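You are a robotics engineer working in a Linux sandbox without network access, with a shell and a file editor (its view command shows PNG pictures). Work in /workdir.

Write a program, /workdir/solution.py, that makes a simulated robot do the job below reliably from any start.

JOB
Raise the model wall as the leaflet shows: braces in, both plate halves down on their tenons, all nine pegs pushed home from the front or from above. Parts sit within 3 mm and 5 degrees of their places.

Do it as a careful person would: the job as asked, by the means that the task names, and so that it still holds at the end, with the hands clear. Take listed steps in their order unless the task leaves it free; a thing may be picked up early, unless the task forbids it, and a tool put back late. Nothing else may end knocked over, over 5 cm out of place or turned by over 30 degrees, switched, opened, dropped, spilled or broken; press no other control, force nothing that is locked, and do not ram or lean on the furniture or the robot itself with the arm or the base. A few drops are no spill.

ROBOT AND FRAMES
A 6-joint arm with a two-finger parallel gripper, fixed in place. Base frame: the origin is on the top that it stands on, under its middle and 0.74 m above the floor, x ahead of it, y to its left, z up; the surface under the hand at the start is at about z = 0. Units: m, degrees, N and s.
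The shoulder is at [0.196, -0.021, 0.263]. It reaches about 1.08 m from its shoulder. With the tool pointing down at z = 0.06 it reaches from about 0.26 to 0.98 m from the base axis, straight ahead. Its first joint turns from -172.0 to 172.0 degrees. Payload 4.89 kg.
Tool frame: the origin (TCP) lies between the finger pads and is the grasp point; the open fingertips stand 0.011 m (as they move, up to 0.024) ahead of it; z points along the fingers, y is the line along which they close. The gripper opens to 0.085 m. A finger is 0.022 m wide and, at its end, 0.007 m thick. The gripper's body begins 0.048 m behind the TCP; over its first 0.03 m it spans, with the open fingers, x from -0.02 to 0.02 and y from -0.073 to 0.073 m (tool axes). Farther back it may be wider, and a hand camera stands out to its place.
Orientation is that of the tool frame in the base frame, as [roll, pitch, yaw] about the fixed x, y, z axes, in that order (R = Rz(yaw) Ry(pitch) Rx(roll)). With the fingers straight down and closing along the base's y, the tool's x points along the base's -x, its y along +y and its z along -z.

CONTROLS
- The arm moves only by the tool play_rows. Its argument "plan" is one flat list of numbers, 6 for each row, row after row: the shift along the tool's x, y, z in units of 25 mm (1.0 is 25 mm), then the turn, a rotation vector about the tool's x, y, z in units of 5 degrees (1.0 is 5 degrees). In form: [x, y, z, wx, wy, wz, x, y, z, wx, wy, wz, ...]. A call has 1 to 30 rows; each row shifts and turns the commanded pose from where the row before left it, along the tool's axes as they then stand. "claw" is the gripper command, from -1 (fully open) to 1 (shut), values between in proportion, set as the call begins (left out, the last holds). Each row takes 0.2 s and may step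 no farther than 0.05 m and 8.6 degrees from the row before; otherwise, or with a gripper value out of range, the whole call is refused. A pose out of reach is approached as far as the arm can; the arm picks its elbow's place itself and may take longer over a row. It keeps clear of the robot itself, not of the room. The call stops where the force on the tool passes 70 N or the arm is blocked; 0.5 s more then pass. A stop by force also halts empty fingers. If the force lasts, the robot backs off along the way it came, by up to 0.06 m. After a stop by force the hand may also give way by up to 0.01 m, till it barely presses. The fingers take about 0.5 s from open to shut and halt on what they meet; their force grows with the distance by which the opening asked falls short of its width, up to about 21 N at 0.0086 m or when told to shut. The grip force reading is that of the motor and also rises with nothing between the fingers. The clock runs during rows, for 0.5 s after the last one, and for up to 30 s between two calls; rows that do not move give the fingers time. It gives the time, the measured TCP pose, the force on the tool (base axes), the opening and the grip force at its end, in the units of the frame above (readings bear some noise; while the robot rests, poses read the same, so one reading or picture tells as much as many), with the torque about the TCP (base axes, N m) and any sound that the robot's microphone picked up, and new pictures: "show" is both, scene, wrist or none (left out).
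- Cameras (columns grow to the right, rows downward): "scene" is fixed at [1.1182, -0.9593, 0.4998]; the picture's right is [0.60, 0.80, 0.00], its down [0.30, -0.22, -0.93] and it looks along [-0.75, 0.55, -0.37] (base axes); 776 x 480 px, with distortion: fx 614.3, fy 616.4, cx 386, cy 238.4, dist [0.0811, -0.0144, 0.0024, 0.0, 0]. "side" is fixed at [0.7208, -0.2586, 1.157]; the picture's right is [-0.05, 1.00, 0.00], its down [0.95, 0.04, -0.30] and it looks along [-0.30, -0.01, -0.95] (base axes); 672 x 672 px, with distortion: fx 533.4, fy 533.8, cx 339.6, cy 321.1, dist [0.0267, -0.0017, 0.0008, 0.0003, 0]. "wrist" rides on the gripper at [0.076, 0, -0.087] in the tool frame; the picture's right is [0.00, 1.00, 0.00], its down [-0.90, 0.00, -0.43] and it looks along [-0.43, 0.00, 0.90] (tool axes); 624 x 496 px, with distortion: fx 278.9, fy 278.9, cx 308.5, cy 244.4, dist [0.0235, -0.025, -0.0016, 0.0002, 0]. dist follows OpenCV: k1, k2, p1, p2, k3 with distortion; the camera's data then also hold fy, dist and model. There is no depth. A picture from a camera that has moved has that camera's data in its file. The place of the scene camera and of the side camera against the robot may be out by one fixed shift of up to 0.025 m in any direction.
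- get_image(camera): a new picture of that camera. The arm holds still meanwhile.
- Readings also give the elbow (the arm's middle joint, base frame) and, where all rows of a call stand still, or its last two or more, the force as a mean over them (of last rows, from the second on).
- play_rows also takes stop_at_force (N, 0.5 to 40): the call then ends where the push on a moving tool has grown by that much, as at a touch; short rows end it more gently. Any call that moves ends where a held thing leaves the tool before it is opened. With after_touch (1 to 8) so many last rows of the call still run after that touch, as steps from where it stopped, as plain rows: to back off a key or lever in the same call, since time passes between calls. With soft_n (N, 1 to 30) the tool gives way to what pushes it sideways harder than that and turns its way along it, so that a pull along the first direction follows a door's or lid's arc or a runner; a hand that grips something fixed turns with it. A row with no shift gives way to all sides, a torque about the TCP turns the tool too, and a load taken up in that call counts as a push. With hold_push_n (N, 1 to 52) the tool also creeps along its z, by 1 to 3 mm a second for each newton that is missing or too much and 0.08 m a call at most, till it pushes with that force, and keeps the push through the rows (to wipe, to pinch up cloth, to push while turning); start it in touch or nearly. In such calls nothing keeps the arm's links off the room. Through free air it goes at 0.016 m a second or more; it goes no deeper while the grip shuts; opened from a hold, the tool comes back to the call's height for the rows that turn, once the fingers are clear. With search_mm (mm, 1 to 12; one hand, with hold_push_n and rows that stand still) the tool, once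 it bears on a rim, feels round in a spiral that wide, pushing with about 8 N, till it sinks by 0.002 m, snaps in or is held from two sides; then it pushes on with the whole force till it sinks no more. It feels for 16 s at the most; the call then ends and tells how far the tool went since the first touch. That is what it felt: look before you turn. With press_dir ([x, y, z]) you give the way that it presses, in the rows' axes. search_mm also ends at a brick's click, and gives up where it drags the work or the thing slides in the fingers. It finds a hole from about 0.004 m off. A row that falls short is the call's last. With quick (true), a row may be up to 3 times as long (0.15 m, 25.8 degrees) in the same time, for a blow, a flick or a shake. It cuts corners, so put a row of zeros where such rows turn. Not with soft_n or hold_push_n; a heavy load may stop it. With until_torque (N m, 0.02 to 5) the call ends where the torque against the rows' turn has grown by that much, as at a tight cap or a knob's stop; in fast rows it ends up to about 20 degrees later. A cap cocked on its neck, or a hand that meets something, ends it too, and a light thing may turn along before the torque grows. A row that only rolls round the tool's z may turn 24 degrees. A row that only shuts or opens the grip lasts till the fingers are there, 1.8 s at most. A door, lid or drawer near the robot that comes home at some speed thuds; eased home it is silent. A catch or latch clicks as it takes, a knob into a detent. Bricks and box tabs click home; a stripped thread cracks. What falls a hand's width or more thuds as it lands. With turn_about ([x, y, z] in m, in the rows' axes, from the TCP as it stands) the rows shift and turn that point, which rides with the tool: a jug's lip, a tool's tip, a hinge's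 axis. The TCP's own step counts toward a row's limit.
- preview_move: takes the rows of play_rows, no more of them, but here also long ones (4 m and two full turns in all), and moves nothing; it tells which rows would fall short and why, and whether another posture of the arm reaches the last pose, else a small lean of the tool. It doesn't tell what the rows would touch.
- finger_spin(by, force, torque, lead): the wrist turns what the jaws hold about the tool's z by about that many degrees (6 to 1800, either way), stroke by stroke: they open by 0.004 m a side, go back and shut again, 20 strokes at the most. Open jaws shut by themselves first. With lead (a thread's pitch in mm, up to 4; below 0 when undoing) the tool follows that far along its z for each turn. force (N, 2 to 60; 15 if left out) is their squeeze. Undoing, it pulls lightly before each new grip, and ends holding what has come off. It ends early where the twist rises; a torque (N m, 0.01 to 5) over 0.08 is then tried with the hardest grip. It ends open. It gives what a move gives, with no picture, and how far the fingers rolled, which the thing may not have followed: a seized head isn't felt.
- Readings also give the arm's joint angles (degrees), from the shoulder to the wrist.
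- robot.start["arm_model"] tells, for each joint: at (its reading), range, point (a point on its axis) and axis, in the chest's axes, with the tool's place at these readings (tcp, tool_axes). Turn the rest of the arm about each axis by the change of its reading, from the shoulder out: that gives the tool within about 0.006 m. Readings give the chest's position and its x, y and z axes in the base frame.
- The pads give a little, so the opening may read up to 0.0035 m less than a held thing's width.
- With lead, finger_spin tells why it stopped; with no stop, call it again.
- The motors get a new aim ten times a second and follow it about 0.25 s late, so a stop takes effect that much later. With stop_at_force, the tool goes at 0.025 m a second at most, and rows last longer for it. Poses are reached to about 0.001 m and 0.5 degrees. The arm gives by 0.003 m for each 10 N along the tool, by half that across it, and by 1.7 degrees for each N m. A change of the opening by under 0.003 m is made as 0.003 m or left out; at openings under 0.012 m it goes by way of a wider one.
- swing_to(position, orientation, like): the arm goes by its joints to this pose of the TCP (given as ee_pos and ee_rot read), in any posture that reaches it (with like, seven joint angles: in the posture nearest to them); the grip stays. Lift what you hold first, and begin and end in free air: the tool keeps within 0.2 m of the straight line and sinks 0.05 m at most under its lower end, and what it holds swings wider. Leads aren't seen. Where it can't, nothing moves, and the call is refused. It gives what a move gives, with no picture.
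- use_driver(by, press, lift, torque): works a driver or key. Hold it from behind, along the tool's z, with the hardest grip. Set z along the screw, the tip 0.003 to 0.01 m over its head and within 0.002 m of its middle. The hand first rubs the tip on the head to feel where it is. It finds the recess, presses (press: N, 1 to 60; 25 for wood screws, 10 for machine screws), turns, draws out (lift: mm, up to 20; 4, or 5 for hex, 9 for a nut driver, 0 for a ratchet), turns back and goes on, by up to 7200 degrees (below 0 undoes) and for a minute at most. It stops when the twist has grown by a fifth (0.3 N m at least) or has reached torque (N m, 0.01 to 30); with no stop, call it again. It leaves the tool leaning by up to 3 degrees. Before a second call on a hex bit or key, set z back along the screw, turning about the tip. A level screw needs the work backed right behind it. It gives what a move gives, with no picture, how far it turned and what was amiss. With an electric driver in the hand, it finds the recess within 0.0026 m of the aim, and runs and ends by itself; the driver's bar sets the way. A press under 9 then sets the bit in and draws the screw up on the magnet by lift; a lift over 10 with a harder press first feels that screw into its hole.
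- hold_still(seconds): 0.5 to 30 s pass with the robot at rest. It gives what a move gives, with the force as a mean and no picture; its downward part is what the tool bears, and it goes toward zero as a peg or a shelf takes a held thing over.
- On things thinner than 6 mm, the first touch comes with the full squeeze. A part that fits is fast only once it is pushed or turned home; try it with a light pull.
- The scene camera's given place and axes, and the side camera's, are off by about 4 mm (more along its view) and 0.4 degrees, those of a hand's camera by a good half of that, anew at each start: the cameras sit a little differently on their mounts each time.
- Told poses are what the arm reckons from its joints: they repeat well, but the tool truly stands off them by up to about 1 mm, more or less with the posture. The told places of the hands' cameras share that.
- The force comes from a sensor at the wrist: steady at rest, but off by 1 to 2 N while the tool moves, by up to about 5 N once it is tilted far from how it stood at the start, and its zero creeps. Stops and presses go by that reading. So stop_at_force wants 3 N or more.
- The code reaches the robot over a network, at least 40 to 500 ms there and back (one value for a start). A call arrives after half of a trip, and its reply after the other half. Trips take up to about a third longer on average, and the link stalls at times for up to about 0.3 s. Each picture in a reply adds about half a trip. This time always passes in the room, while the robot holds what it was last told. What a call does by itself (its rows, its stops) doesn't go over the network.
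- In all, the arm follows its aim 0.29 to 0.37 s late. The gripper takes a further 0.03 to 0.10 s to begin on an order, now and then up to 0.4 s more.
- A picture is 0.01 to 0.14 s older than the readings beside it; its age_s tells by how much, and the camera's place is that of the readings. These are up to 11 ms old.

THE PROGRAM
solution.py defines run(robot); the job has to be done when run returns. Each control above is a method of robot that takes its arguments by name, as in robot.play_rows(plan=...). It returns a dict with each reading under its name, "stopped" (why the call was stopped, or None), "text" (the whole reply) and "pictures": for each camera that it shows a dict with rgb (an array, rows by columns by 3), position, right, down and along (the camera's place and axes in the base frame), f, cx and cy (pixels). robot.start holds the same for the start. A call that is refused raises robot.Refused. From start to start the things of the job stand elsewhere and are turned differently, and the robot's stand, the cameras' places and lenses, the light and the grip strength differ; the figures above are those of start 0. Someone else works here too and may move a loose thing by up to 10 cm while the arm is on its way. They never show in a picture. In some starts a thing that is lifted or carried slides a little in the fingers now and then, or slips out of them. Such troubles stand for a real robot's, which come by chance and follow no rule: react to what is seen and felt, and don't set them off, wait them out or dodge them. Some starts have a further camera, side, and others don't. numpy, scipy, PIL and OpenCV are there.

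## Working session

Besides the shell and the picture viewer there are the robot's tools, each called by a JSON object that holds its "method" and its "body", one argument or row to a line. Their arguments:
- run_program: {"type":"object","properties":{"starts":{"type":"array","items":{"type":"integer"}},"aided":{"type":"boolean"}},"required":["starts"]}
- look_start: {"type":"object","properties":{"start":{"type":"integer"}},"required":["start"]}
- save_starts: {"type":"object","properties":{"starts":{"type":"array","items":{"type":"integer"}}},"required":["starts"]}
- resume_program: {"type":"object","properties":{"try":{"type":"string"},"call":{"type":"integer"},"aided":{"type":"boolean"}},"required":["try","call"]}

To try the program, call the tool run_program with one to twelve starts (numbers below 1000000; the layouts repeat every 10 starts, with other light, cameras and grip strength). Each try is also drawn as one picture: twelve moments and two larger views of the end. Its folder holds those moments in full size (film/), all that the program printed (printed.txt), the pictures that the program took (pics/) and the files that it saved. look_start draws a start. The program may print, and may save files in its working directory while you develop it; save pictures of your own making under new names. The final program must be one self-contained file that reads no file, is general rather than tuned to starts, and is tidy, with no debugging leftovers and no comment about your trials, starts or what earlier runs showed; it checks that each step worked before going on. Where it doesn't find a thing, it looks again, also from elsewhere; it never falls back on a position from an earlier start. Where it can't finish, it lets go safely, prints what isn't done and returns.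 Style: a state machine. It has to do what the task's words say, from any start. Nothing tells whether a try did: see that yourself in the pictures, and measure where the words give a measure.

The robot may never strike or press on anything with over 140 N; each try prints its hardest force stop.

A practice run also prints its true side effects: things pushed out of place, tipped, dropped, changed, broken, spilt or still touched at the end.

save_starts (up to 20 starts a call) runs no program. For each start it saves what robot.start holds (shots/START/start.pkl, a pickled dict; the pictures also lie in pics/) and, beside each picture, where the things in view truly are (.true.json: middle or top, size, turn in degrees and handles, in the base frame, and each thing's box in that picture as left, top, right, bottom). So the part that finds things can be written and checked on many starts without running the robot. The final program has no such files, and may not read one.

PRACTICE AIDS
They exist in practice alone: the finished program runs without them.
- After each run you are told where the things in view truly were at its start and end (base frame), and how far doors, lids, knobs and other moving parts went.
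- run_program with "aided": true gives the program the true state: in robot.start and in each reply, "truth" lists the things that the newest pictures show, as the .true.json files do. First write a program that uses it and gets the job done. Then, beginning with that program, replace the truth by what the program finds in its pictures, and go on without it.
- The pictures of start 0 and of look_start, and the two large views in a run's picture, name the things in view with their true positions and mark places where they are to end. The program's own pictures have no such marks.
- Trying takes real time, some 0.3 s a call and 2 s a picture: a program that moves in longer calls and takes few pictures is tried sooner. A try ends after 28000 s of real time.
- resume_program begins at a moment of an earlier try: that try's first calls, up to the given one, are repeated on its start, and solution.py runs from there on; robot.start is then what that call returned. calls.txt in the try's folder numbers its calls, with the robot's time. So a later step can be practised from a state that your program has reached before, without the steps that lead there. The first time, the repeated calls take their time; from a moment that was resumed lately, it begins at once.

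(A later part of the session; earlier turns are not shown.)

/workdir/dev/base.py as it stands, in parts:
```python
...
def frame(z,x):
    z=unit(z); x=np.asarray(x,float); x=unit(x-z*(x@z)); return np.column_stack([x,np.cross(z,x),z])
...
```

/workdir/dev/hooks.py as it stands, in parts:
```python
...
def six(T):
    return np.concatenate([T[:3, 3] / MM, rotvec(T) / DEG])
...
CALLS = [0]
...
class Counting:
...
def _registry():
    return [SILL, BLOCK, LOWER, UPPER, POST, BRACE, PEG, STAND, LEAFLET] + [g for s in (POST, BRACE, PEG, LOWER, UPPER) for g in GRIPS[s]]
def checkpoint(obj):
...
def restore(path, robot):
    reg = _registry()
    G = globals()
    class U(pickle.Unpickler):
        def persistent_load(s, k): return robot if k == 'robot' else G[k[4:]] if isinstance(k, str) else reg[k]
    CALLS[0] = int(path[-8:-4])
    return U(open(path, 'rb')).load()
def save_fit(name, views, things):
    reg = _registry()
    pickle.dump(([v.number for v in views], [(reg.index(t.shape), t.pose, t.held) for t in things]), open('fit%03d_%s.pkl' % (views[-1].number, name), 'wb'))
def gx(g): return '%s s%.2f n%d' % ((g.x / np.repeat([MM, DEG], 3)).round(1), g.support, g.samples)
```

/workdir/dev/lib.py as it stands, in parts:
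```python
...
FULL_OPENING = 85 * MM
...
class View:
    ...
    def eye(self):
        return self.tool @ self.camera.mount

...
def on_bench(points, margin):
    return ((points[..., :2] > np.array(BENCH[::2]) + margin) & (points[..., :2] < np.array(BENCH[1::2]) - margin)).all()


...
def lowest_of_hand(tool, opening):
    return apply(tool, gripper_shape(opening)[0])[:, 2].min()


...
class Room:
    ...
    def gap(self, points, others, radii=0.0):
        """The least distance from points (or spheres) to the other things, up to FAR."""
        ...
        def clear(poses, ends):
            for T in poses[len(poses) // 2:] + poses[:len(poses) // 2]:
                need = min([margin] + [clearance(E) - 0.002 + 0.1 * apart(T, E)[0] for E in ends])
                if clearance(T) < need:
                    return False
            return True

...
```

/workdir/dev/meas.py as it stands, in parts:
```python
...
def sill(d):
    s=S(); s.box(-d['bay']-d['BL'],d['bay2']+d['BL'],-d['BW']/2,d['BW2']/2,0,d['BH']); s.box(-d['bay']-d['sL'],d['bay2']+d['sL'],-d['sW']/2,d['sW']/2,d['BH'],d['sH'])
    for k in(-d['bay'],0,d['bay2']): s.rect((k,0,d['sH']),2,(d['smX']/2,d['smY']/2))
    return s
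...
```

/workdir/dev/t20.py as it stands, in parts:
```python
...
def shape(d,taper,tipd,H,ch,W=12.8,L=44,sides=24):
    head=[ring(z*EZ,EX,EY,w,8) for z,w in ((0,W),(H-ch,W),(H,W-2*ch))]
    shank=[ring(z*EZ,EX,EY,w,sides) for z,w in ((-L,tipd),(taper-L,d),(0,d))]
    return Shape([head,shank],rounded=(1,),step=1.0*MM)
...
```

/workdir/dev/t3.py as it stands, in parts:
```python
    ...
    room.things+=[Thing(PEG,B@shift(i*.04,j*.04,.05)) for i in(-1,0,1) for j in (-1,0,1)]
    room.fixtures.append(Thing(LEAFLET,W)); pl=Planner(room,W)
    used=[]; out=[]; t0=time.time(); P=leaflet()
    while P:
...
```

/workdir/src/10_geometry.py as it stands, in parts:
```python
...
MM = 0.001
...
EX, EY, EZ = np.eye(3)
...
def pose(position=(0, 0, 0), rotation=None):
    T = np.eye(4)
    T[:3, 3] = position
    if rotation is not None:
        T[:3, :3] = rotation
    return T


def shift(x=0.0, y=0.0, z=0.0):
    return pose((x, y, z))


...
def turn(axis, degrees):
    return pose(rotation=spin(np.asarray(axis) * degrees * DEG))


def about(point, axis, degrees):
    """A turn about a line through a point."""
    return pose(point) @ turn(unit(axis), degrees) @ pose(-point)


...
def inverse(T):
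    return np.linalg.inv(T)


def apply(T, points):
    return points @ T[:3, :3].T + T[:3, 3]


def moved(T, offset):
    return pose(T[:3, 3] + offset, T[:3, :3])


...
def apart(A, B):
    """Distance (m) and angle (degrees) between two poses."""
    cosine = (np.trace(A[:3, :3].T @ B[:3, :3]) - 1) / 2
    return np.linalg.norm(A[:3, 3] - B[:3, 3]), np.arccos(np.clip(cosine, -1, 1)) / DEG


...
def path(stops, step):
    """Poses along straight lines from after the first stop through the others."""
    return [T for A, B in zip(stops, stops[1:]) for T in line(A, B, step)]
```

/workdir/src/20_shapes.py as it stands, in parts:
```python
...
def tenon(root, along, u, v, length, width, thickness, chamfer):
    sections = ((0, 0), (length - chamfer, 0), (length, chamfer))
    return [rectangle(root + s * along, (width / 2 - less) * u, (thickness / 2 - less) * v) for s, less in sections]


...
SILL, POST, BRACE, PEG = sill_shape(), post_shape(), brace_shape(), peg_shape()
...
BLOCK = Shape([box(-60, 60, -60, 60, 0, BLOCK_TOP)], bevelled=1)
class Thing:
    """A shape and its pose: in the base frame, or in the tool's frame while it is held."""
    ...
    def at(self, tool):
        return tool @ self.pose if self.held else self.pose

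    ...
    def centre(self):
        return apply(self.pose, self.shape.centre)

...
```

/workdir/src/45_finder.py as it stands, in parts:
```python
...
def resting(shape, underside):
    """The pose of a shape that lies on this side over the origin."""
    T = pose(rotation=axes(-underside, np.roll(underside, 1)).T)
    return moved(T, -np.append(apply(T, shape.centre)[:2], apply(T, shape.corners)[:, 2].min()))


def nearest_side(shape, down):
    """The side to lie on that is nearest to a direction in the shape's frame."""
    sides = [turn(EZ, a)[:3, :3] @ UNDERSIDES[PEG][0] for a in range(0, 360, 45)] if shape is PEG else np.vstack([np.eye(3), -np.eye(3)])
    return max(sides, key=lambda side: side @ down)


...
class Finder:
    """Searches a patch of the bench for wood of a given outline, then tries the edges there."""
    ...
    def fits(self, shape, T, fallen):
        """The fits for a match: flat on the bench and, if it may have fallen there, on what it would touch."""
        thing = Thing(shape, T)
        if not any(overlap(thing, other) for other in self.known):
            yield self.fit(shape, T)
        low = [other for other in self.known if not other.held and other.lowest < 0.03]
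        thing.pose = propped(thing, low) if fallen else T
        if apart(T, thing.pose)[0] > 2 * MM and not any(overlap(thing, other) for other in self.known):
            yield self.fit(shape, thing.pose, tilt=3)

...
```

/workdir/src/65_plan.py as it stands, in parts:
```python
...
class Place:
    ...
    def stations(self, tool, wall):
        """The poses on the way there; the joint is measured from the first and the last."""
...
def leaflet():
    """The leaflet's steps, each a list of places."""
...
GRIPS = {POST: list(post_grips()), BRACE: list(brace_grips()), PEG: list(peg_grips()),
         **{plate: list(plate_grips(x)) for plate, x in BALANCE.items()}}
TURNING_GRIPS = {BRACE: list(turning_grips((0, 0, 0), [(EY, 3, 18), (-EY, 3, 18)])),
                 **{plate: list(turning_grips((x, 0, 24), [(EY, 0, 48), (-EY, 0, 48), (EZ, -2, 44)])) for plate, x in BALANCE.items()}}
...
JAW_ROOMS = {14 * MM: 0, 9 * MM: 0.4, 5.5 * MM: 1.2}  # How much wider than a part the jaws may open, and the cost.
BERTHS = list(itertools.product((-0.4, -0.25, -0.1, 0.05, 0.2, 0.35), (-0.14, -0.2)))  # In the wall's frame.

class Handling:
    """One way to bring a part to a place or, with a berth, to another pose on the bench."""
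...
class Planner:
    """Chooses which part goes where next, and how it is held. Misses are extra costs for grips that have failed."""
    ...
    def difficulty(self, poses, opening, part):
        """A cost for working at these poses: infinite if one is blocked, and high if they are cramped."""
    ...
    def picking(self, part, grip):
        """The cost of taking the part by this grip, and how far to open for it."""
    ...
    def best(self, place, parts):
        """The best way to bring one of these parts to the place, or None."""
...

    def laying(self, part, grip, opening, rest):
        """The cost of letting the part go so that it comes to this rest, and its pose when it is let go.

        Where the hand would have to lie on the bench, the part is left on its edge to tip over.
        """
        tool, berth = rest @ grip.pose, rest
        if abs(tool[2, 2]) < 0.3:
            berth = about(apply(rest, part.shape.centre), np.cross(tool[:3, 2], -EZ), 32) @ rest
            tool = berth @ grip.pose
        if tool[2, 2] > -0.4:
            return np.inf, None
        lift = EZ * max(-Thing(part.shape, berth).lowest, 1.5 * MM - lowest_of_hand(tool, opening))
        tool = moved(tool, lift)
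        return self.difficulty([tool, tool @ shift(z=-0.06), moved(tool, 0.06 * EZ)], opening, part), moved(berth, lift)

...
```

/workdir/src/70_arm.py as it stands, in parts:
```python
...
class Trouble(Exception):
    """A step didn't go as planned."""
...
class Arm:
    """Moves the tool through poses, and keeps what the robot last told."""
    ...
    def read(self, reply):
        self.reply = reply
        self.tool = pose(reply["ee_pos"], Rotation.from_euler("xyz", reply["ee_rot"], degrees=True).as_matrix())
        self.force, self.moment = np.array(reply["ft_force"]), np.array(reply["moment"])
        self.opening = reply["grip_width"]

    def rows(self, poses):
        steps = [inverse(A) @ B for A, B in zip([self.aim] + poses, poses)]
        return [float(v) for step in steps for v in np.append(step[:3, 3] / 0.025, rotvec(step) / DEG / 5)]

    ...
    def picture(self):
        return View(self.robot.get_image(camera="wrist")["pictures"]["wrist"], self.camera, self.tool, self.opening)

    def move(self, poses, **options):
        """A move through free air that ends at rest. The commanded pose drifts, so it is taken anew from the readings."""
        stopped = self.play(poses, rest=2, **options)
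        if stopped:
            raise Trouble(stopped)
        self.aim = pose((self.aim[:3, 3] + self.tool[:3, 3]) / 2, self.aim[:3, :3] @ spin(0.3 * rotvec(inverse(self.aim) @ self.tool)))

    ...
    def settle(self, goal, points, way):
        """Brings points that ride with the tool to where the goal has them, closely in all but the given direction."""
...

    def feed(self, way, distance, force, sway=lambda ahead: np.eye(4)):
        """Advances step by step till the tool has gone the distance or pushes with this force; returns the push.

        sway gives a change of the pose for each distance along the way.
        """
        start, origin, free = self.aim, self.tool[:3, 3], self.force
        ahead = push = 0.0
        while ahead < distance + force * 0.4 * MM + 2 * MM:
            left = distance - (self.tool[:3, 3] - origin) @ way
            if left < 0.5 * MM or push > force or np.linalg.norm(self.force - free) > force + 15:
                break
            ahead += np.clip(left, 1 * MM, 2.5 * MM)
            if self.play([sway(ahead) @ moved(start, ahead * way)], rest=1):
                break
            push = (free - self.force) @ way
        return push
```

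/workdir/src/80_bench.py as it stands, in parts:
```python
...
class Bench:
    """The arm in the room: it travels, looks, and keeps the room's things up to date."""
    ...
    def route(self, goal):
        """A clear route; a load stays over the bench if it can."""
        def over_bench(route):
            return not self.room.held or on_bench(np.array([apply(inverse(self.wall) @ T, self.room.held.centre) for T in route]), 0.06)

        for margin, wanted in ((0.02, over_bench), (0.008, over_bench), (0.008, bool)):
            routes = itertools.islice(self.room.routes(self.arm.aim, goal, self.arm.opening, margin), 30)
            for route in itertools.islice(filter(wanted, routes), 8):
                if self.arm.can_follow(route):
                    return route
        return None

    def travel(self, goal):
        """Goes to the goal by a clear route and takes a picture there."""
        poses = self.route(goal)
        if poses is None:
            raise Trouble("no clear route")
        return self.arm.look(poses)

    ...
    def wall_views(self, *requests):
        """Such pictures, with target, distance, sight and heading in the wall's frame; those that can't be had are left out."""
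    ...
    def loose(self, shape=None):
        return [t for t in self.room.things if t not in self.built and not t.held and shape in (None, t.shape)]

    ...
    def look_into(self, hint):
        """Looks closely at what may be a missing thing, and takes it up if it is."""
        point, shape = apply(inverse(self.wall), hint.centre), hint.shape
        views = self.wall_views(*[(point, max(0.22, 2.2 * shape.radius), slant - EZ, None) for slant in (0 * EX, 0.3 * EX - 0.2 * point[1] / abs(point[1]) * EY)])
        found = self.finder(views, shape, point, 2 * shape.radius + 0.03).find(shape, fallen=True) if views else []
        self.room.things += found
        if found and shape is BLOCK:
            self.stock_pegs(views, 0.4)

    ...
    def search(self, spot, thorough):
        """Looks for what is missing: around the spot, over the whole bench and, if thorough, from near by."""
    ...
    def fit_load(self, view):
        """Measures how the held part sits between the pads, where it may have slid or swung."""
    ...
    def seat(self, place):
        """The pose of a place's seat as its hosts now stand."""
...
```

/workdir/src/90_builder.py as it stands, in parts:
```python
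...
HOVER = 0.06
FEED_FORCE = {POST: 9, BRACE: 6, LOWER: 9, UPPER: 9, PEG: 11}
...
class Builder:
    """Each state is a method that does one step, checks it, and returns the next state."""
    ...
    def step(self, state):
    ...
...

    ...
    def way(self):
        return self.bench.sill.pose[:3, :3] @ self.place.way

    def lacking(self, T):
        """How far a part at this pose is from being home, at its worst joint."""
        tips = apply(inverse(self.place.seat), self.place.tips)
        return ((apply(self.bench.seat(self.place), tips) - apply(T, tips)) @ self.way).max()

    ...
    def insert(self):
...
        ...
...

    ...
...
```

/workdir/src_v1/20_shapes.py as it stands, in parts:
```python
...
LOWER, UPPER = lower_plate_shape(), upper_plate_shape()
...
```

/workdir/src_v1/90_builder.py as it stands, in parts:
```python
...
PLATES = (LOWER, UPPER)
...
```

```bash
        self.place, self.job, self.trouble = self.places[0], None, None
        self.spot = None  # Where a part was last known to be.
        self.origin = None  # The pose in which the held part lay.
        self.views, self.way_out = [], []
        self.misses, self.presses, self.refusals = collections.Counter(), collections.Counter(), collections.Counter()
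        self.setbacks = self.inspections = 0
        self.inspected = False

    def run(self):
        state = self.survey
        while state:
            state = self.step(state)

    def step(self, state):
        try:
            return state()
        except Exception as trouble:  # Whatever it is, the hand still has to let go safely.
            print(f"Setback in {state.__name__}: {trouble}")
            self.trouble, self.setbacks = trouble, self.setbacks + 1
            self.place.failures += not isinstance(trouble, Slipped)
            if state == self.finish:
                return self.report
            return self.recover if self.setbacks < MOST_SETBACKS else self.finish

    @property
    def planner(self):
        return Planner(self.room, self.bench.wall, self.misses)

    @property
    def way(self):
        return self.bench.sill.pose[:3, :3] @ self.place.way

    def lacking(self, T):
        """How far a part at this pose is from being home, at its worst joint."""
        tips = apply(inverse(self.place.seat), self.place.tips)
        return ((apply(self.bench.seat(self.place), tips) - apply(T, tips)) @ self.way).max()

    def stations(self):
        return self.place.stations(self.bench.seat(self.place) @ inverse(self.room.held.pose), self.bench.sill.pose)

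    # ---- the usual round

    def survey(self):
        self.bench.survey(0.58 - 0.05 * (self.setbacks % 3))
        return self.search

    def choose(self):
        """Picks the next place of the leaflet's first unfinished step, and the part for it."""
        step = next((step for step in self.steps if not all(place.home for place in step)), None)
        if step is None:
            return self.finish if self.inspected or self.inspections >= MOST_INSPECTIONS else self.inspect
        todo = sorted((place for place in step if not place.home and place.failures < MOST_FAILURES), key=lambda place: place.failures // 3)
        if not todo:
            return self.finish
        self.place = place = next((place for place in todo if place.part), todo[0])
        self.job, self.spot, self.inspected = None, None, False
        if place.part and place.shape is not BRACE:
            return self.press
        self.job = self.planner.best(place, [place.part]) if place.part else self.plan([p for p in todo if not p.part])
        if not self.job:
            raise Trouble(f"no part for {place.name} can be taken")
        self.place = self.job.place
        return self.sight_tenons if place.shape in PLATES and self.job.berth is None else self.approach

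    def plan(self, todo):
        planner, place = self.planner, todo[0]
        parts = self.bench.loose(place.shape)
        strays = [part for part in parts if part not in self.bench.stocked]
        jobs = [planner.first(todo, parts)] if place.shape is POST else []
        if place.shape is PEG and place.way[1] and strays:
            jobs = [planner.best(other, strays) for other in todo]
        job = min(filter(None, jobs), key=lambda job: job.cost + job.place.draw.any() + job.place.failures, default=None)
        return job or planner.best(place, parts) or next(filter(None, (planner.restaging(place, part) for part in strays)), None)

    def sight_tenons(self):
        """Measures from above the tenons that the plate will hide."""
        bench, place = self.bench, self.place
        views = bench.wall_views(*[(place.tips.mean(0), 0.2, slant - EZ, -EY) for slant in (0.4 * EY, -0.1 * EY)])
        bench.fit_wall(views, place)
        bench.fit_hosts(views, place)
        for host in place.hosts:
            bench.remember(host.part)
        return self.approach

    def approach(self):
        """Goes over the part and looks whether it still lies there."""
        bench, part, grip = self.bench, self.job.part, self.job.grip
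        self.spot = part.centre
        self.arm.grip(self.job.opening)
        views = [bench.travel(part.pose @ grip.taking @ shift(z=-HOVER))]
        whole = bench.loose(BLOCK)[0] if part in bench.stocked else part
        gone = whole if not bench.still_there(whole, views) else part if whole is not part and bench.standing(part, views) < 0.4 else None
        if gone:
            self.job = None
            if part is self.place.part:
                raise Amiss(f"{self.place.name} isn't where it was left")
            bench.forget(gone)
            raise Trouble("the part has been moved")
        return self.grasp

    def grasp(self):
        arm, job, part = self.arm, self.job, self.job.part
        goal = part.pose @ job.grip.taking
        stopped = arm.play(line(arm.aim, goal, 5 * MM), rest=1, stop_at_force=6)
        short = (inverse(arm.tool) @ goal)[:3, 3]
        if stopped and short[2] > 2 * MM:
            raise Trouble("the fingers met something")
        arm.grip(0)
        if abs(arm.opening - job.grip.width) > 3.5 * MM:
            raise Trouble("the fingers didn't close on the part")
        self.origin = part.pose @ inverse(job.symmetry)
        part.pose, part.held, self.room.held = shift(short[0], 0, short[2]) @ inverse(job.symmetry @ job.grip.pose), True, part
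        self.bench.stocked = [peg for peg in self.bench.stocked if peg is not part]
        if part is not self.place.part:
            return self.lift
        self.place.part = None
        self.place.failures += 1
        del self.bench.built[part]
        return self.back_out

    def lift(self):
        arm = self.arm
        self.way_out = [moved(arm.aim, HOVER * EZ)]
        if arm.play(line(arm.aim, self.way_out[0], 5 * MM), rest=1, stop_at_force=25):
            raise Trouble("the part doesn't come free")
        self.bench.fit_load(arm.picture())
        return self.carry if self.job.berth is None else self.set_down

    def carry(self):
        """Brings the part to where its joint is in sight."""
        tool = self.bench.wall @ self.place.seat @ inverse(self.room.held.pose)
        self.way_out = []
        self.views = [self.bench.travel(self.place.stations(tool, self.bench.wall)[0])]
        self.bench.fit_load(self.views[0])
        self.bench.fit_joint(self.views, self.place)
        self.refusals.clear()
        return self.present

    def present(self):
        """Goes on towards the joint's mouth and measures again."""
        stops = [self.arm.aim] + self.stations()
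        if self.room.clearance(stops[-1], self.arm.opening, self.room.held) < 0:
            raise Trouble("the part can't be set as it is held")
        self.way_out = stops[::-1]
        self.views.append(self.arm.look(path(stops, 6 * MM)))
        self.bench.fit_load(self.views[-1])
        self.bench.fit_joint(self.views, self.place)
        return self.insert

    def insert(self):
        """Feeds the part in with a light push. After a refusal it is nudged aside or, for a peg that got in part way, aslant."""
        arm, place, part, wall = self.arm, self.place, self.room.held, self.bench.sill.pose
        across = np.delete(np.eye(3), np.abs(place.way).argmax(), 0) @ wall[:3, :3].T
        aside, aslant = (np.array(NUDGES[self.refusals[inside]]) @ across for inside in (False, True))
        seat = moved(self.bench.seat(place), 1.2 * MM * aside + 0.7 * MM * wall[:3, 0] * (place.shape is UPPER))
        lean = np.cross(self.way, 3.5 * wall[:3, :3] @ place.draw + 2.5 * aslant)

        def slant(share):
            return about(seat[:3, 3], lean, share * min(np.linalg.norm(lean), 5.5))

        mouth = place.mouth(seat @ inverse(part.pose), wall)
        self.way_out = [mouth] + self.stations()[::-1]
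        arm.settle(slant(1) @ mouth, apply(part.pose @ inverse(place.seat), place.tips), self.way)
        arm.aim = slant(-1) @ arm.aim
        arm.feed(self.way, self.lacking(part.at(arm.tool)) + 6 * MM, FEED_FORCE[place.shape], lambda ahead: slant(np.clip((0.034 - ahead) / 0.01, 0, 1)))
        self.bench.fit_load(arm.picture())
        lacking = self.lacking(part.at(arm.tool))
        if lacking < (8 * MM + 1.5 * MM * self.refusals[True] if place.shape is PEG else 3 * MM):
            return self.release
        self.refusals[place.shape is PEG and lacking < 30 * MM] += 1
        if max(self.refusals.values()) == len(NUDGES):
            raise Trouble(f"{place.name} doesn't go in")
        return self.back_out

    def back_out(self):
        """Draws the part out of its joint, for another go."""
        arm = self.arm
        out = moved(arm.aim, -(self.place.travel + self.place.CLEAR - self.lacking(self.room.held.at(arm.aim))) * self.way)
        self.views[1:] = [arm.look(path([arm.aim, out, self.stations()[-1]], 4 * MM))]
        self.bench.fit_load(self.views[-1])
        self.bench.fit_joint(self.views, self.place)
        return self.insert

    def release(self):
        arm, part = self.arm, self.room.held
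        arm.play([moved(arm.tool, min(self.lacking(part.at(arm.tool)), 0) * self.way)], rest=1)
        self.enter(part)
        self.views = [self.withdraw(part)]
        return self.check

    def enter(self, part):
        """Counts the held part to the wall."""
        place = self.place
        part.pose, part.held, self.room.held = part.at(self.arm.tool), False, None
        place.part, self.bench.built[part] = part, place.seat
        if place.shape is PEG:
            spun = axes(place.seat[:3, 2], self.bench.sill.pose[:3, :3].T @ part.pose[:3, 0])
            self.bench.built[part] = pose(place.seat[:3, 3], spun)

    def withdraw(self, part=None):
        """Opens as wide as there is room for, backs off and takes a picture."""
        arm = self.arm
        others = [thing for thing in self.room.things if thing is not part]
        roomy = [room for room in JAW_ROOMS if self.room.hand_gap(arm.tool, arm.opening + room, others) > 1 * MM]
        arm.grip(arm.opening + max(roomy, default=min(JAW_ROOMS)))
        return arm.look(line(arm.aim, arm.aim @ shift(z=-0.05), 0.01))

    def gauge(self, views, guesses):
        """Measures how deep the place's part sits, starting from what it may lack; false if it doesn't show."""
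        place, part, bench = self.place, self.place.part, self.bench
        bench.fit_joint(views, place)
        fits = []
        for lacking in guesses:
            part.pose = moved(bench.seat(place) @ inverse(place.seat) @ bench.built[part], -lacking * self.way)
            fits.append((bench.fit_seated(place, views, 2.5), part.pose))
        support, part.pose = max(fits, key=lambda fit: fit[0])
        place.home = support > 0.5 and self.lacking(part.pose) < SEATED
        if place.home and place.shape is BRACE:
            bench.remember(part)
        return support > 0.5

    def check(self):
        """Sees whether the part just set is there, and home."""
        place = self.place
        views = self.bench.place_views(place) if place.shape in PLATES else self.views
        if not self.gauge(views, [max(self.lacking(place.part.pose), 0)]):
            raise Amiss(f"{place.name} doesn't show where it belongs")
        self.misses.clear()
        return self.choose

    def press(self):
        """Pushes a part home with the shut fingertips, harder each time."""
        arm, place, part = self.arm, self.place, self.place.part
        lacking = max(self.lacking(part.pose), 0)
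        top = {PEG: (0, 0, PEG_HEAD), POST: (0, 0, POST_HEIGHT + 21)}.get(place.shape) or (BALANCE[place.shape], 0, PLATE_HEIGHT)
        square = pose(apply(part.pose, np.array(top) * MM), axes(self.way, self.bench.sill.pose[:3, 0]))
        tools = [square @ turn(EZ, roll) @ turn(EY, lean) @ shift(z=-fingertip(0)) for lean in (0, 15, -15) for roll in range(0, 360, 30)]
        costs = [self.planner.difficulty([moved(tool, lacking * self.way), moved(tool, -0.04 * self.way)], 0, part)
                 + apart(tool, arm.tool)[1] / 200 + 40 * (1 - tool[:3, 2] @ self.way) for tool in tools]
        if min(costs) == np.inf:
            raise Trouble(f"{place.name} can't be reached")
        tool, force = tools[np.argmin(costs)], PRESS_FORCES[min(self.presses[place], len(PRESS_FORCES) - 1)]
        place.failures += self.presses[place] >= len(PRESS_FORCES)
        self.presses[place] += 1
        arm.grip(0)
        self.bench.travel(moved(tool, -0.01 * self.way))
        arm.feed(self.way, 0.01 + lacking + 0.02, force)
        part.pose = moved(part.pose, np.clip((arm.tool[:3, 3] - tool[:3, 3]) @ self.way, 0, lacking) * self.way)
        self.views = [arm.look(line(arm.aim, moved(tool, -0.03 * self.way), 0.006))]
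        return self.check

    def inspect(self):
        """Looks from the side at each part that no later part locks in, and forgets those that are gone."""
        self.inspections += all(place.home for place in self.places)
        self.arm.grip(FULL_OPENING)
        for place in self.places[::-1]:
            if place.part and not any(place in other.hosts and other.part for other in self.places):
                self.place = place
                if not any(self.shows(aside) for aside in (0, 0.5, -0.5)):
                    self.spot = apply(self.bench.wall @ place.seat, place.shape.centre)
                    self.bench.forget(place.part)
                    place.part, place.home = None, False
        self.inspected = True
        return self.search

    def shows(self, aside):
        try:
            return self.gauge(self.bench.place_views(self.place, aside), np.arange(0, 0.75 * self.place.travel, 8 * MM))
        except Amiss:
            return False

    # ---- when something has gone wrong

    def recover(self):
        """Gets the hand clear, then goes on with whatever is in doubt."""
        arm, part = self.arm, self.room.held
        if self.bench.wall is None:
            return self.survey
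        if self.job:
            self.misses[self.job.grip] += 0.4 if isinstance(self.trouble, Slipped) else 2
        if part and arm.opening > self.job.grip.width / 2:
            way_out, self.way_out = self.way_out, []
            arm.play(path([arm.aim] + way_out, 5 * MM), rest=1, stop_at_force=20)
            self.job.berth = self.origin
            return self.set_down
        doubtful = isinstance(self.trouble, Amiss)
        if part:
            self.spot = apply(arm.tool, part.centre)
            if np.linalg.norm(self.spot - apply(self.bench.wall @ self.place.seat, part.shape.centre)) < self.place.travel + 10 * MM:
                self.enter(part)
                doubtful = True
            else:
                self.bench.forget(part)
        if self.room.clearance(arm.tool, arm.opening) < 0.01:
            self.withdraw()
        return self.inspect if doubtful else self.search

    def set_down(self):
        """Lays the held part on the bench, to be found and taken anew."""
        arm, part = self.arm, self.room.held
        goal = self.job.berth @ inverse(part.pose)
        self.way_out = []
        self.bench.travel(moved(goal, HOVER * EZ))
        arm.feed(-EZ, HOVER, 4)
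        self.spot = apply(arm.tool, part.centre)
        self.bench.forget(part)
        self.withdraw()
        return self.inspect if isinstance(self.trouble, Amiss) else self.search

    def search(self):
        self.trouble = None
        self.bench.search(self.spot, thorough=not self.bench.loose(self.place.shape) and self.place.failures > 0)
        return self.choose

    # ---- the end

    def finish(self):
        """Lets go of anything held and takes the hand clear."""
        if self.room.held:
            self.job.berth = self.origin
            self.set_down()
        if self.bench.wall is not None:
            self.bench.wall_views(((0, -0.05, 0.1), 0.42, -EZ, -EY))
        return self.report

    def report(self):
        undone = [place.name for place in self.places if not place.home]
        print("Not done: " + ", ".join(undone) if undone else "The wall is raised and pegged.")
        return None


def run(robot):
    Builder(robot).run()
E
./build.sh; echo ok
```

```text
ok
```

```bash
cd /workdir; cat > dev/ed.py <<'E'
def sub(f,a,b,n=1):
    f='/workdir/src/'+f if '/' not in f else f
    s=open(f).read(); assert a in s,(f,a); open(f,'w').write(s.replace(a,b,n))
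def between(f,a,b,new):
    f='/workdir/src/'+f if '/' not in f else f
    s=open(f).read(); i=s.index(a); j=s.index(b,i) if b else len(s); open(f,'w').write(s[:i]+new+s[j:])
E
python3 - <<'E'
import sys; sys.path.insert(0,'dev')
from ed import *
between('70_arm.py','    def feed(',None,'''    def feed(self, way, distance, force, course=None):
        """Advances step by step till the tool has gone the distance or pushes with this force.

        It goes straight, unless a course gives the pose for each distance along the way.
        """
        start, origin, free = self.aim, self.tool[:3, 3], self.force
        ahead = 0.0
        while ahead < distance + force * 0.4 * MM + 2 * MM:
            left = distance - (self.tool[:3, 3] - origin) @ way
            if left < 0.5 * MM or (free - self.force) @ way > force or np.linalg.norm(self.force - free) > force + 15:
                break
            ahead += np.clip(left, 1 * MM, 2.5 * MM)
            if self.play([course(ahead) if course else moved(start, ahead * way)], rest=1):
                break
''')
between('90_builder.py','        def slant(share):','        self.bench.fit_load(arm.picture())\n        lacking','''        mouth = place.mouth(seat @ inverse(part.pose), wall)

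        def course(ahead):
            """The slant is given up once the peg's tip is through the tenon."""
            share = np.clip((34 * MM - ahead) / (10 * MM), 0, 1)
            return about(seat[:3, 3], lean, share * min(np.linalg.norm(lean), 5.5)) @ moved(mouth, ahead * self.way)

        self.way_out = [mouth] + self.stations()[::-1]
        arm.settle(course(0), apply(part.pose @ inverse(place.seat), place.tips), self.way)
        drift = arm.aim @ inverse(course(0))
        arm.feed(self.way, self.lacking(part.at(arm.tool)) + 6 * MM, FEED_FORCE[place.shape], lambda ahead: drift @ course(ahead))
''')
sub('90_builder.py','''aslant)

        mouth =''','''aslant)
        mouth =''')
sub('90_builder.py','''        arm.play([moved(arm.tool, min(self.lacking(part.at(arm.tool)), 0) * self.way)], rest=1)
''','''        beyond = 0 if part.shape is PEG else max(-self.lacking(part.at(arm.tool)), 0)
        arm.play([moved(arm.tool, -beyond * self.way)], rest=1)
''')
sub('90_builder.py','''        self.place.part = None
        self.place.failures += 1
''','''        self.place.part, self.origin, self.views = None, None, []
        self.place.failures += 1
''')
sub('90_builder.py','''        self.misses.clear()
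''','''        self.misses.clear()
        self.spot = None
''')
sub('90_builder.py','''        self.arm.grip(FULL_OPENING)
''','')
sub('90_builder.py','''        if part and arm.opening > self.job.grip.width / 2:''','''        if part and not isinstance(self.trouble, Slipped) and arm.opening > self.job.grip.width / 2:''')
sub('90_builder.py','''            self.job.berth = self.origin
            return self.set_down''','''            self.job.berth = None
            return self.set_down''')
sub('90_builder.py','''            self.job.berth = self.origin
            self.set_down()''','''            self.set_down()''')
sub('90_builder.py','''        goal = self.job.berth @ inverse(part.pose)
        self.way_out = []
        self.bench.travel(moved(goal, HOVER * EZ))
''','''        self.way_out = []
        berths = itertools.chain([self.job.berth, self.origin], self.planner.berths(part))
        goals = (moved(berth @ inverse(part.pose), HOVER * EZ) for berth in berths if berth is not None)
        route = next(filter(None, map(self.bench.route, itertools.islice(goals, 12))), None)
        if route is None:
            raise Trouble("there is nowhere to lay the part")
        arm.move(route)
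''')
sub('90_builder.py','''        self.bench.search(self.spot, thorough=not self.bench.loose(self.place.shape) and self.place.failures > 0)
''','''        self.bench.search(self.spot, thorough=not self.bench.loose(self.place.shape) and self.place.failures > 0)
        self.spot = None
''')
between('65_plan.py','    def laying(',None,'''    def rests(self, part, sides):
        """Poses in which the part could lie clear of all else, with one of these sides down."""
        others = [thing for thing in self.room.things if thing is not part]
        for (x, y), yaw, side in itertools.product(BERTHS, range(0, 360, 30), sides):
            rest = shift(x, y) @ turn(EZ, yaw) @ resting(part.shape, nearest_side(part.shape, side))
            if on_bench(apply(rest, part.shape.corners), 0.03) and self.room.gap(apply(self.wall @ rest, part.shape.outline), others) > 0.03:
                yield self.wall @ rest

    def laying(self, part, hold, width, rest):
        """The cost of letting the part go so that it comes to this rest, and its pose when it is let go.

        Where the hand would have to lie on the bench, the part is left on its edge to tip over.
        """
        tool, berth, opening = rest @ hold, rest, width + 9 * MM
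        if abs(tool[2, 2]) < 0.3:
            berth = about(apply(rest, part.shape.centre), np.cross(tool[:3, 2], -EZ), 32) @ rest
            tool = berth @ hold
        if tool[2, 2] > -0.4:
            return np.inf, None
        lift = EZ * max(-Thing(part.shape, berth).lowest, 1.5 * MM - lowest_of_hand(tool, opening))
        tool = moved(tool, lift)
        return self.difficulty([tool, tool @ shift(z=-0.06), moved(tool, 0.06 * EZ)], opening, part), moved(berth, lift)

    def berths(self, held):
        """Poses in which a held part may be let go."""
        hold = inverse(held.pose)
        for rest in self.rests(held, [hold[:3, 2]]):
            cost, berth = self.laying(held, hold, 44 * MM, rest)
            if cost < 1:
                yield berth

    def restaging(self, place, part):
        """A way to lay a part down anew so that it can then be brought to the place, or None."""
        grips = GRIPS[part.shape] + TURNING_GRIPS.get(part.shape, [])
        takes = [Handling(place, part, grip, opening, grip.cost + self.misses[grip] + cost)
                 for grip in grips for cost, opening in [self.picking(part, grip)] if cost < np.inf]
        takes = sorted(takes, key=lambda take: take.cost)[:6]
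        # A plate that lies upside down is turned over in two goes.
        halfway = part.shape in PLATES and part.pose[2, 2] < -0.5
        sides = [EY, -EY] if halfway else {BRACE: [-EZ, EZ], LOWER: [-EZ], UPPER: [-EZ]}.get(part.shape, [-part.pose[2, :3]])

        def options():
            for rest in self.rests(part, sides):
                layings = [(*self.laying(part, take.grip.pose, take.grip.width, rest), take) for take in takes]
                cost, berth, take = min(layings, key=lambda laying: laying[0] + laying[2].cost)
                lying, part.pose = part.pose, rest
                onward = cost < np.inf and (take if halfway else self.best(place, [part]))
                part.pose = lying
                if onward:
                    yield Handling(place, part, take.grip, take.opening, take.cost + cost + onward.cost, berth=berth)

        return min(itertools.islice(options(), 10), key=lambda option: option.cost, default=None) if takes else None
''')
sub('65_plan.py','BERTHS = list(itertools.product((-0.4, -0.25, -0.1, 0.05, 0.2, 0.35), (-0.14, -0.2)))  # In the wall\'s frame.',
 'BERTHS = list(itertools.product((-0.1, 0.05, -0.25, 0.2, -0.4, 0.35), (-0.2, -0.14)))  # Where to lay parts (the wall\'s frame).')
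sub('45_finder.py','not other.held and other.lowest < 0.03]','not other.held and other.centre[2] < 0.07]')
sub('80_bench.py','''        views = self.wall_views(*[(point, max(0.22, 2.2 * shape.radius), slant - EZ, None) for slant in (0 * EX, 0.3 * EX - 0.2 * point[1] / abs(point[1]) * EY)])
''','''        sights = (-EZ, 0.3 * EX - 0.2 * np.sign(point[1]) * EY - EZ)
        views = self.wall_views(*[(point, max(0.22, 2.2 * shape.radius), sight, None) for sight in sights])
''')
sub('80_bench.py','((0.02, over_bench), (0.008, over_bench), (0.008, bool))','((0.02, over_bench), (0.02, bool), (0.008, bool))')
sub('/workdir/dev/t3.py','Planner(room,W)','Planner(room,W,collections.Counter())')
sub('/workdir/dev/t3.py','P=leaflet()','P=sum(leaflet(),[])')
sub('/workdir/dev/hooks.py','for g in GRIPS[s]]','for g in GRIPS[s] + TURNING_GRIPS.get(s, [])]')
sub('/workdir/dev/util.py','for g in GRIPS[s]]','for g in GRIPS[s] + TURNING_GRIPS.get(s, [])]')
E
cat > dev/trace.py <<'E'

# ---- dev trace of the Builder: goes to trace.txt; only setbacks are printed
import builtins, traceback
RESUME = None
_TRACE = []
def print(*a, **k):
    if not _TRACE: _TRACE.append(open('trace.txt', 'w'))
    builtins.print(*a, **k, file=_TRACE[0]); _TRACE[0].flush()
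    if str(a[0]).startswith(('Setback', 'Not done', 'The wall', '##')): builtins.print(*a, **k)
NAMES = {SILL: 'sill', BLOCK: 'block', LOWER: 'lower', UPPER: 'upper', POST: 'post', BRACE: 'brace', PEG: 'peg'}
def r1(x): return np.round(x, 1) + 0.0
BUILDER = []
def inwall(T):
    b = BUILDER[0].bench
    T = inverse(b.wall if b.wall is not None else b.sill.pose if b.sill else np.eye(4)) @ T
    return np.round(np.concatenate([T[:3, 3] / MM, Rotation.from_matrix(T[:3, :3]).as_euler('xyz', degrees=True)])).astype(int)
_fit = Bench.fit
def _tfit(self, things, views, frame, spread, *a, **k):
    g = _fit(self, things, views, frame, spread, *a, **k)
    what = 'wall' if things[0].shape is SILL else NAMES[things[0].shape] + (' held' if things[0].held else '')
    rel = ''
    if len(things) == 1 and things[0] in self.built and what != 'wall':
        rel = str(r1(six(inverse(self.sill.pose @ pose(self.built[things[0]][:3, 3])) @ things[0].pose @ pose(rotation=self.built[things[0]][:3, :3].T))))
    print('    fit', what, 'v%s' % [v.number for v in views], gx(g), rel)
    save_fit('x', views, self.room.things)
    return g
Bench.fit = _tfit
_find = Finder.find
def _tfind(self, shape, *a, **k):
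    fit, log = self.fit, {}
    def logged(*a, **k):
        s, t = fit(*a, **k); log[t] = s; return s, t
    self.fit = logged; t0 = time.time()
    r = _find(self, shape, *a, **k); del self.fit
    print('    find', NAMES[shape], 'v%s' % [v.number for v in self.views], ['%s s%.2f' % (inwall(t.pose), log[t]) for t in r], 'others', r1(100 * np.array(sorted((s for t, s in log.items() if t not in r), reverse=True)[:4])), '%.0fs' % (time.time() - t0))
    save_fit('f', self.views, self.known + r)
    return r
Finder.find = _tfind
_feed = Arm.feed
def _tfeed(self, way, distance, force, *a, **k):
    R = BUILDER[0].bench.wall[:3, :3]; p0, f0 = self.tool[:3, 3], self.force; rows = []
    play = self.play
    def logged(*a, **k):
        s = play(*a, **k); rows.append(((self.tool[:3, 3] - p0) @ way / MM, R.T @ (self.force - f0), s)); return s
    self.play = logged
    try: r = _feed(self, way, distance, force, *a, **k)
    finally:
        del self.play
        last = np.zeros(3); out = []
        for n, (d, f, s) in enumerate(rows):
            if np.linalg.norm(f - last) > 1.5 or s or n == len(rows) - 1: out.append('%.1f:%d,%d,%d%s' % (d, *np.round(f), ' ' + s if s else '')); last = f
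        print('    feed %.1f |' % (distance / MM), ' '.join(out))
    return r
Arm.feed = _tfeed
_lacking = Builder.lacking
def _tlack(self, T):
    r = _lacking(self, T); self.last_lack = r; return r
Builder.lacking = _tlack
_step = Builder.step
def _tstep(self, state):
    if state.__name__ in ('choose', 'search'): checkpoint(self)
    t0 = time.time(); self.last_lack = None; before = self.setbacks; t = self.arm.reply['t']; p0 = self.arm.tool
    print('%s [%s] call %d t %.0f' % (state.__name__, self.place.name if self.place else '', CALLS[0], t))
    r = _step(self, state)
    if self.setbacks > before:
        e = self.trouble
        if not isinstance(e, Trouble): print('## ' + ''.join(traceback.format_exception(e))[-600:])
        print('##   [%s] call %d, %.0f s and %.0f mm into the state, tool %s' % (self.place.name, CALLS[0], self.arm.reply['t'] - t, apart(p0, self.arm.tool)[0] / MM, inwall(self.arm.tool)[:3]))
        self.trouble = type(e)(str(e)) if isinstance(e, Trouble) else Trouble(str(e))
    if self.last_lack is not None: print('    lacking %.1f' % (self.last_lack / MM))
    if state.__name__ == 'choose' and self.job: print('    job', self.job.place.name, inwall(self.job.part.pose), 'cost %.1f' % self.job.cost, 'berth %s' % inwall(self.job.berth) if self.job.berth is not None else '', '%.0fs' % (time.time() - t0))
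    if state.__name__ == 'grasp': print('    width %.1f' % (self.arm.opening / MM))
    return r
Builder.step = _tstep
def run(robot):
    t0 = time.time()
    robot = Counting(robot)
    b = restore(RESUME, robot) if RESUME else Builder(robot)
    BUILDER[:] = [b]
    state = b.choose if RESUME else b.survey
    while state: state = b.step(state)
    checkpoint(b)
    print('## %d calls, %.0f s real' % (CALLS[0], time.time() - t0))
E
export OMP_NUM_THREADS=1 OPENBLAS_NUM_THREADS=1; dev/mk.sh && time python3 dev/t3.py 0 4
```

```text
layout 0 13 rit 1.7 s24/8 z[7,0,-7] | mit 4.0 s30/2 z[7,0,-7] | let 1.7 s31/23 z[-6,0,-8] | br1 0.9 | br2 0.9 | br3 1.0 | br4 1.4 | lof 0.0 | upf 0.3 | pe1 1.4 | pe2 1.4 | pe3 1.4 | pe4 1.5 | pe5 1.6 | pe6 1.7 | pe7 2.2 | pe8 2.2 | pe9 2.5
layout 4 13 let 0.7 s27/23 z[-7,0,-7] | mit 1.9 s32/10 z[-9,0,-5] | rit 0.5 s32/18 z[7,0,-7] | br1 0.7 | br2 0.8 | br3 0.9 | br4 1.3 | lof 0.0 | upf 0.2 | pe1 0.6 | pe2 0.7 | pe3 0.8 | pe4 0.7 | pe5 0.8 | pe6 0.8 | pe7 0.8 | pe8 0.9 | pe9 1.3
real	0m26.503s
user	0m26.440s
sys	0m0.056s
```

{"method": "run_program", "body": {
  "starts": [30,34]
}}

```text
start 30: the program ran to its end; ended at 1747 s after 987 calls; force stops 0; side effects: none; picture: runs/028_start30/film.png
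truly, at the start (base frame, m): model post middle [0.494, -0.444, 0.02], turned 77.0 degrees; model post middle [0.378, -0.414, 0.02], turned 82.0 degrees; model post middle [0.486, -0.189, 0.02], turned 109.0 degrees; knee brace middle [0.399, -0.215, 0.009], turned 92.0 degrees; knee brace middle [0.379, -0.029, 0.009], turned 77.0 degrees; knee brace middle [0.466, -0.003, 0.009], turned 70.0 degrees; knee brace middle [0.457, 0.142, 0.009], turned 98.0 degrees; lower plate half middle [0.303, -0.624, 0.024], turned -176.0 degrees; upper plate half middle [0.31, -0.766, 0.024], turned 165.0 degrees; headed peg middle [0.282, 0.13, 0.037], turned 94.0 degrees; headed peg middle [0.242, 0.127, 0.037], turned 94.0 degrees; headed peg middle [0.202, 0.125, 0.037], turned 94.0 degrees; headed peg middle [0.28, 0.17, 0.037], turned 94.0 degrees; headed peg middle [0.24, 0.167, 0.037], turned 94.0 degrees; headed peg middle [0.2, 0.165, 0.037], turned 94.0 degrees; headed peg middle [0.277, 0.21, 0.037], turned 94.0 degrees
truly, at the end (base frame, m): model post middle [0.27, -0.475, 0.114], turned -90.0 degrees; model post middle [0.27, -0.26, 0.114], turned 90.0 degrees; model post middle [0.27, -0.025, 0.114], turned 90.0 degrees; knee brace middle [0.27, -0.213, 0.161], turned -90.0 degrees; knee brace middle [0.269, -0.072, 0.161], turned -90.0 degrees; knee brace middle [0.27, -0.307, 0.161], turned -90.0 degrees; knee brace middle [0.27, -0.428, 0.161], turned -90.0 degrees; lower plate half middle [0.27, -0.359, 0.212], turned 90.0 degrees; upper plate half middle [0.269, -0.152, 0.212], turned 90.0 degrees; headed peg middle [0.279, -0.395, 0.198], turned -101.0 degrees; headed peg middle [0.279, -0.18, 0.198], turned -90.0 degrees; headed peg middle [0.279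, -0.025, 0.198], turned -90.0 degrees; headed peg middle [0.27, -0.226, 0.223], turned 30.0 degrees; headed peg middle [0.279, -0.341, 0.198], turned 95.0 degrees; headed peg middle [0.279, -0.106, 0.198], turned -90.0 degrees; headed peg middle [0.269, -0.295, 0.223], turned 90.0 degrees
Setback in approach: the part has been moved
##   [brace 3] call 176, 8 s and 131 mm into the state, tool [  44 -125   87]
Setback in insert: the part doesn't sit in the fingers as it should
##   [the upper plate half] call 341, 13 s and 4 mm into the state, tool [119   1 250]
Setback in carry: no clear route
##   [peg 3] call 511, 0 s and 0 mm into the state, tool [471  30 140]
Setback in carry: no clear route
##   [peg 3] call 563, 0 s and 0 mm into the state, tool [472  32 139]
Setback in check: peg 3 doesn't show where it belongs
##   [peg 3] call 967, 0 s and 0 mm into the state, tool [-215  -94  198]
The wall is raised and pegged.
## 987 calls, 2008 s real

start 34: the program ran to its end; ended at 459 s after 256 calls; force stops 0; side effects: none; picture: runs/028_start34/film.png
truly, at the start (base frame, m): model post middle [0.678, 0.052, 0.02], turned 139.0 degrees; model post middle [0.598, 0.002, 0.02], turned 138.0 degrees; model post middle [0.527, 0.225, 0.02], turned 155.0 degrees; knee brace middle [0.458, 0.126, 0.009], turned 133.0 degrees; knee brace middle [0.332, 0.29, 0.009], turned 152.0 degrees; knee brace middle [0.362, 0.365, 0.009], turned 129.0 degrees; knee brace middle [0.218, 0.462, 0.009], turned 98.0 degrees; lower plate half middle [0.687, -0.157, 0.024], turned 43.0 degrees; upper plate half middle [0.736, -0.27, 0.024], turned -150.0 degrees; headed peg middle [0.156, 0.322, 0.037], turned 107.0 degrees; headed peg middle [0.118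, 0.31, 0.037], turned 107.0 degrees; headed peg middle [0.08, 0.298, 0.037], turned 107.0 degrees; headed peg middle [0.144, 0.36, 0.037], turned 107.0 degrees; headed peg middle [0.106, 0.348, 0.037], turned 107.0 degrees; headed peg middle [0.068, 0.336, 0.037], turned 107.0 degrees; headed peg middle [0.132, 0.399, 0.037], turned 107.0 degrees
truly, at the end (base frame, m): model post middle [0.562, -0.11, 0.114], turned -45.0 degrees; model post middle [0.41, 0.042, 0.114], turned -45.0 degrees; model post middle [0.244, 0.208, 0.114], turned -45.0 degrees; knee brace middle [0.278, 0.175, 0.161], turned -45.0 degrees; knee brace middle [0.378, 0.078, 0.161], turned -48.0 degrees; knee brace middle [0.444, 0.008, 0.161], turned -45.0 degrees; knee brace middle [0.528, -0.076, 0.161], turned -45.0 degrees; lower plate half middle [0.687, -0.157, 0.024], turned 43.0 degrees; upper plate half middle [0.736, -0.27, 0.024], turned -150.0 degrees; headed peg middle [0.156, 0.322, 0.037], turned 107.0 degrees; headed peg middle [0.118, 0.31, 0.037], turned 107.0 degrees; headed peg middle [0.08, 0.298, 0.037], turned 107.0 degrees; headed peg middle [0.144, 0.36, 0.037], turned 107.0 degrees; headed peg middle [0.106, 0.348, 0.037], turned 107.0 degrees; headed peg middle [0.068, 0.336, 0.037], turned 107.0 degrees; headed peg middle [0.132, 0.399, 0.037], turned 107.0 degrees
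Setback in approach: no clear route
##   [the right post] call 83, 2 s and 0 mm into the state, tool [ 53   1 144]
Setback in choose: no part for brace 3 can be taken
##   [brace 3] call 223, 0 s and 0 mm into the state, tool [ 48 -69 160]
Setback in choose: no part for brace 3 can be taken
##   [brace 3] call 223, 0 s and 0 mm into the state, tool [ 48 -69 160]
Setback in choose: no part for brace 3 can be taken
##   [brace 3] call 223, 0 s and 0 mm into the state, tool [ 48 -69 160]
Setback in choose: no part for brace 3 can be taken
##   [brace 3] call 223, 0 s and 0 mm into the state, tool [ 48 -69 160]
Setback in choose: no part for brace 3 can be taken
##   [brace 3] call 223, 0 s and 0 mm into the state, tool [ 48 -69 160]
Setback in choose: no part for brace 3 can be taken
##   [brace 3] call 223, 0 s and 0 mm into the state, tool [ 48 -69 160]
Setback in choose: no part for brace 3 can be taken
##   [brace 3] call 223, 0 s and 0 mm into the state, tool [ 48 -69 160]
Setback in choose: no part for brace 3 can be taken
##   [brace 3] call 223, 0 s and 0 mm into the state, tool [ 48 -69 160]
Not done: brace 3, the lower plate half, the upper plate half, peg 1, peg 2, peg 3, peg 4, peg 5, peg 6, peg 7, peg 8, peg 9
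## 256 calls, 360 s real
```

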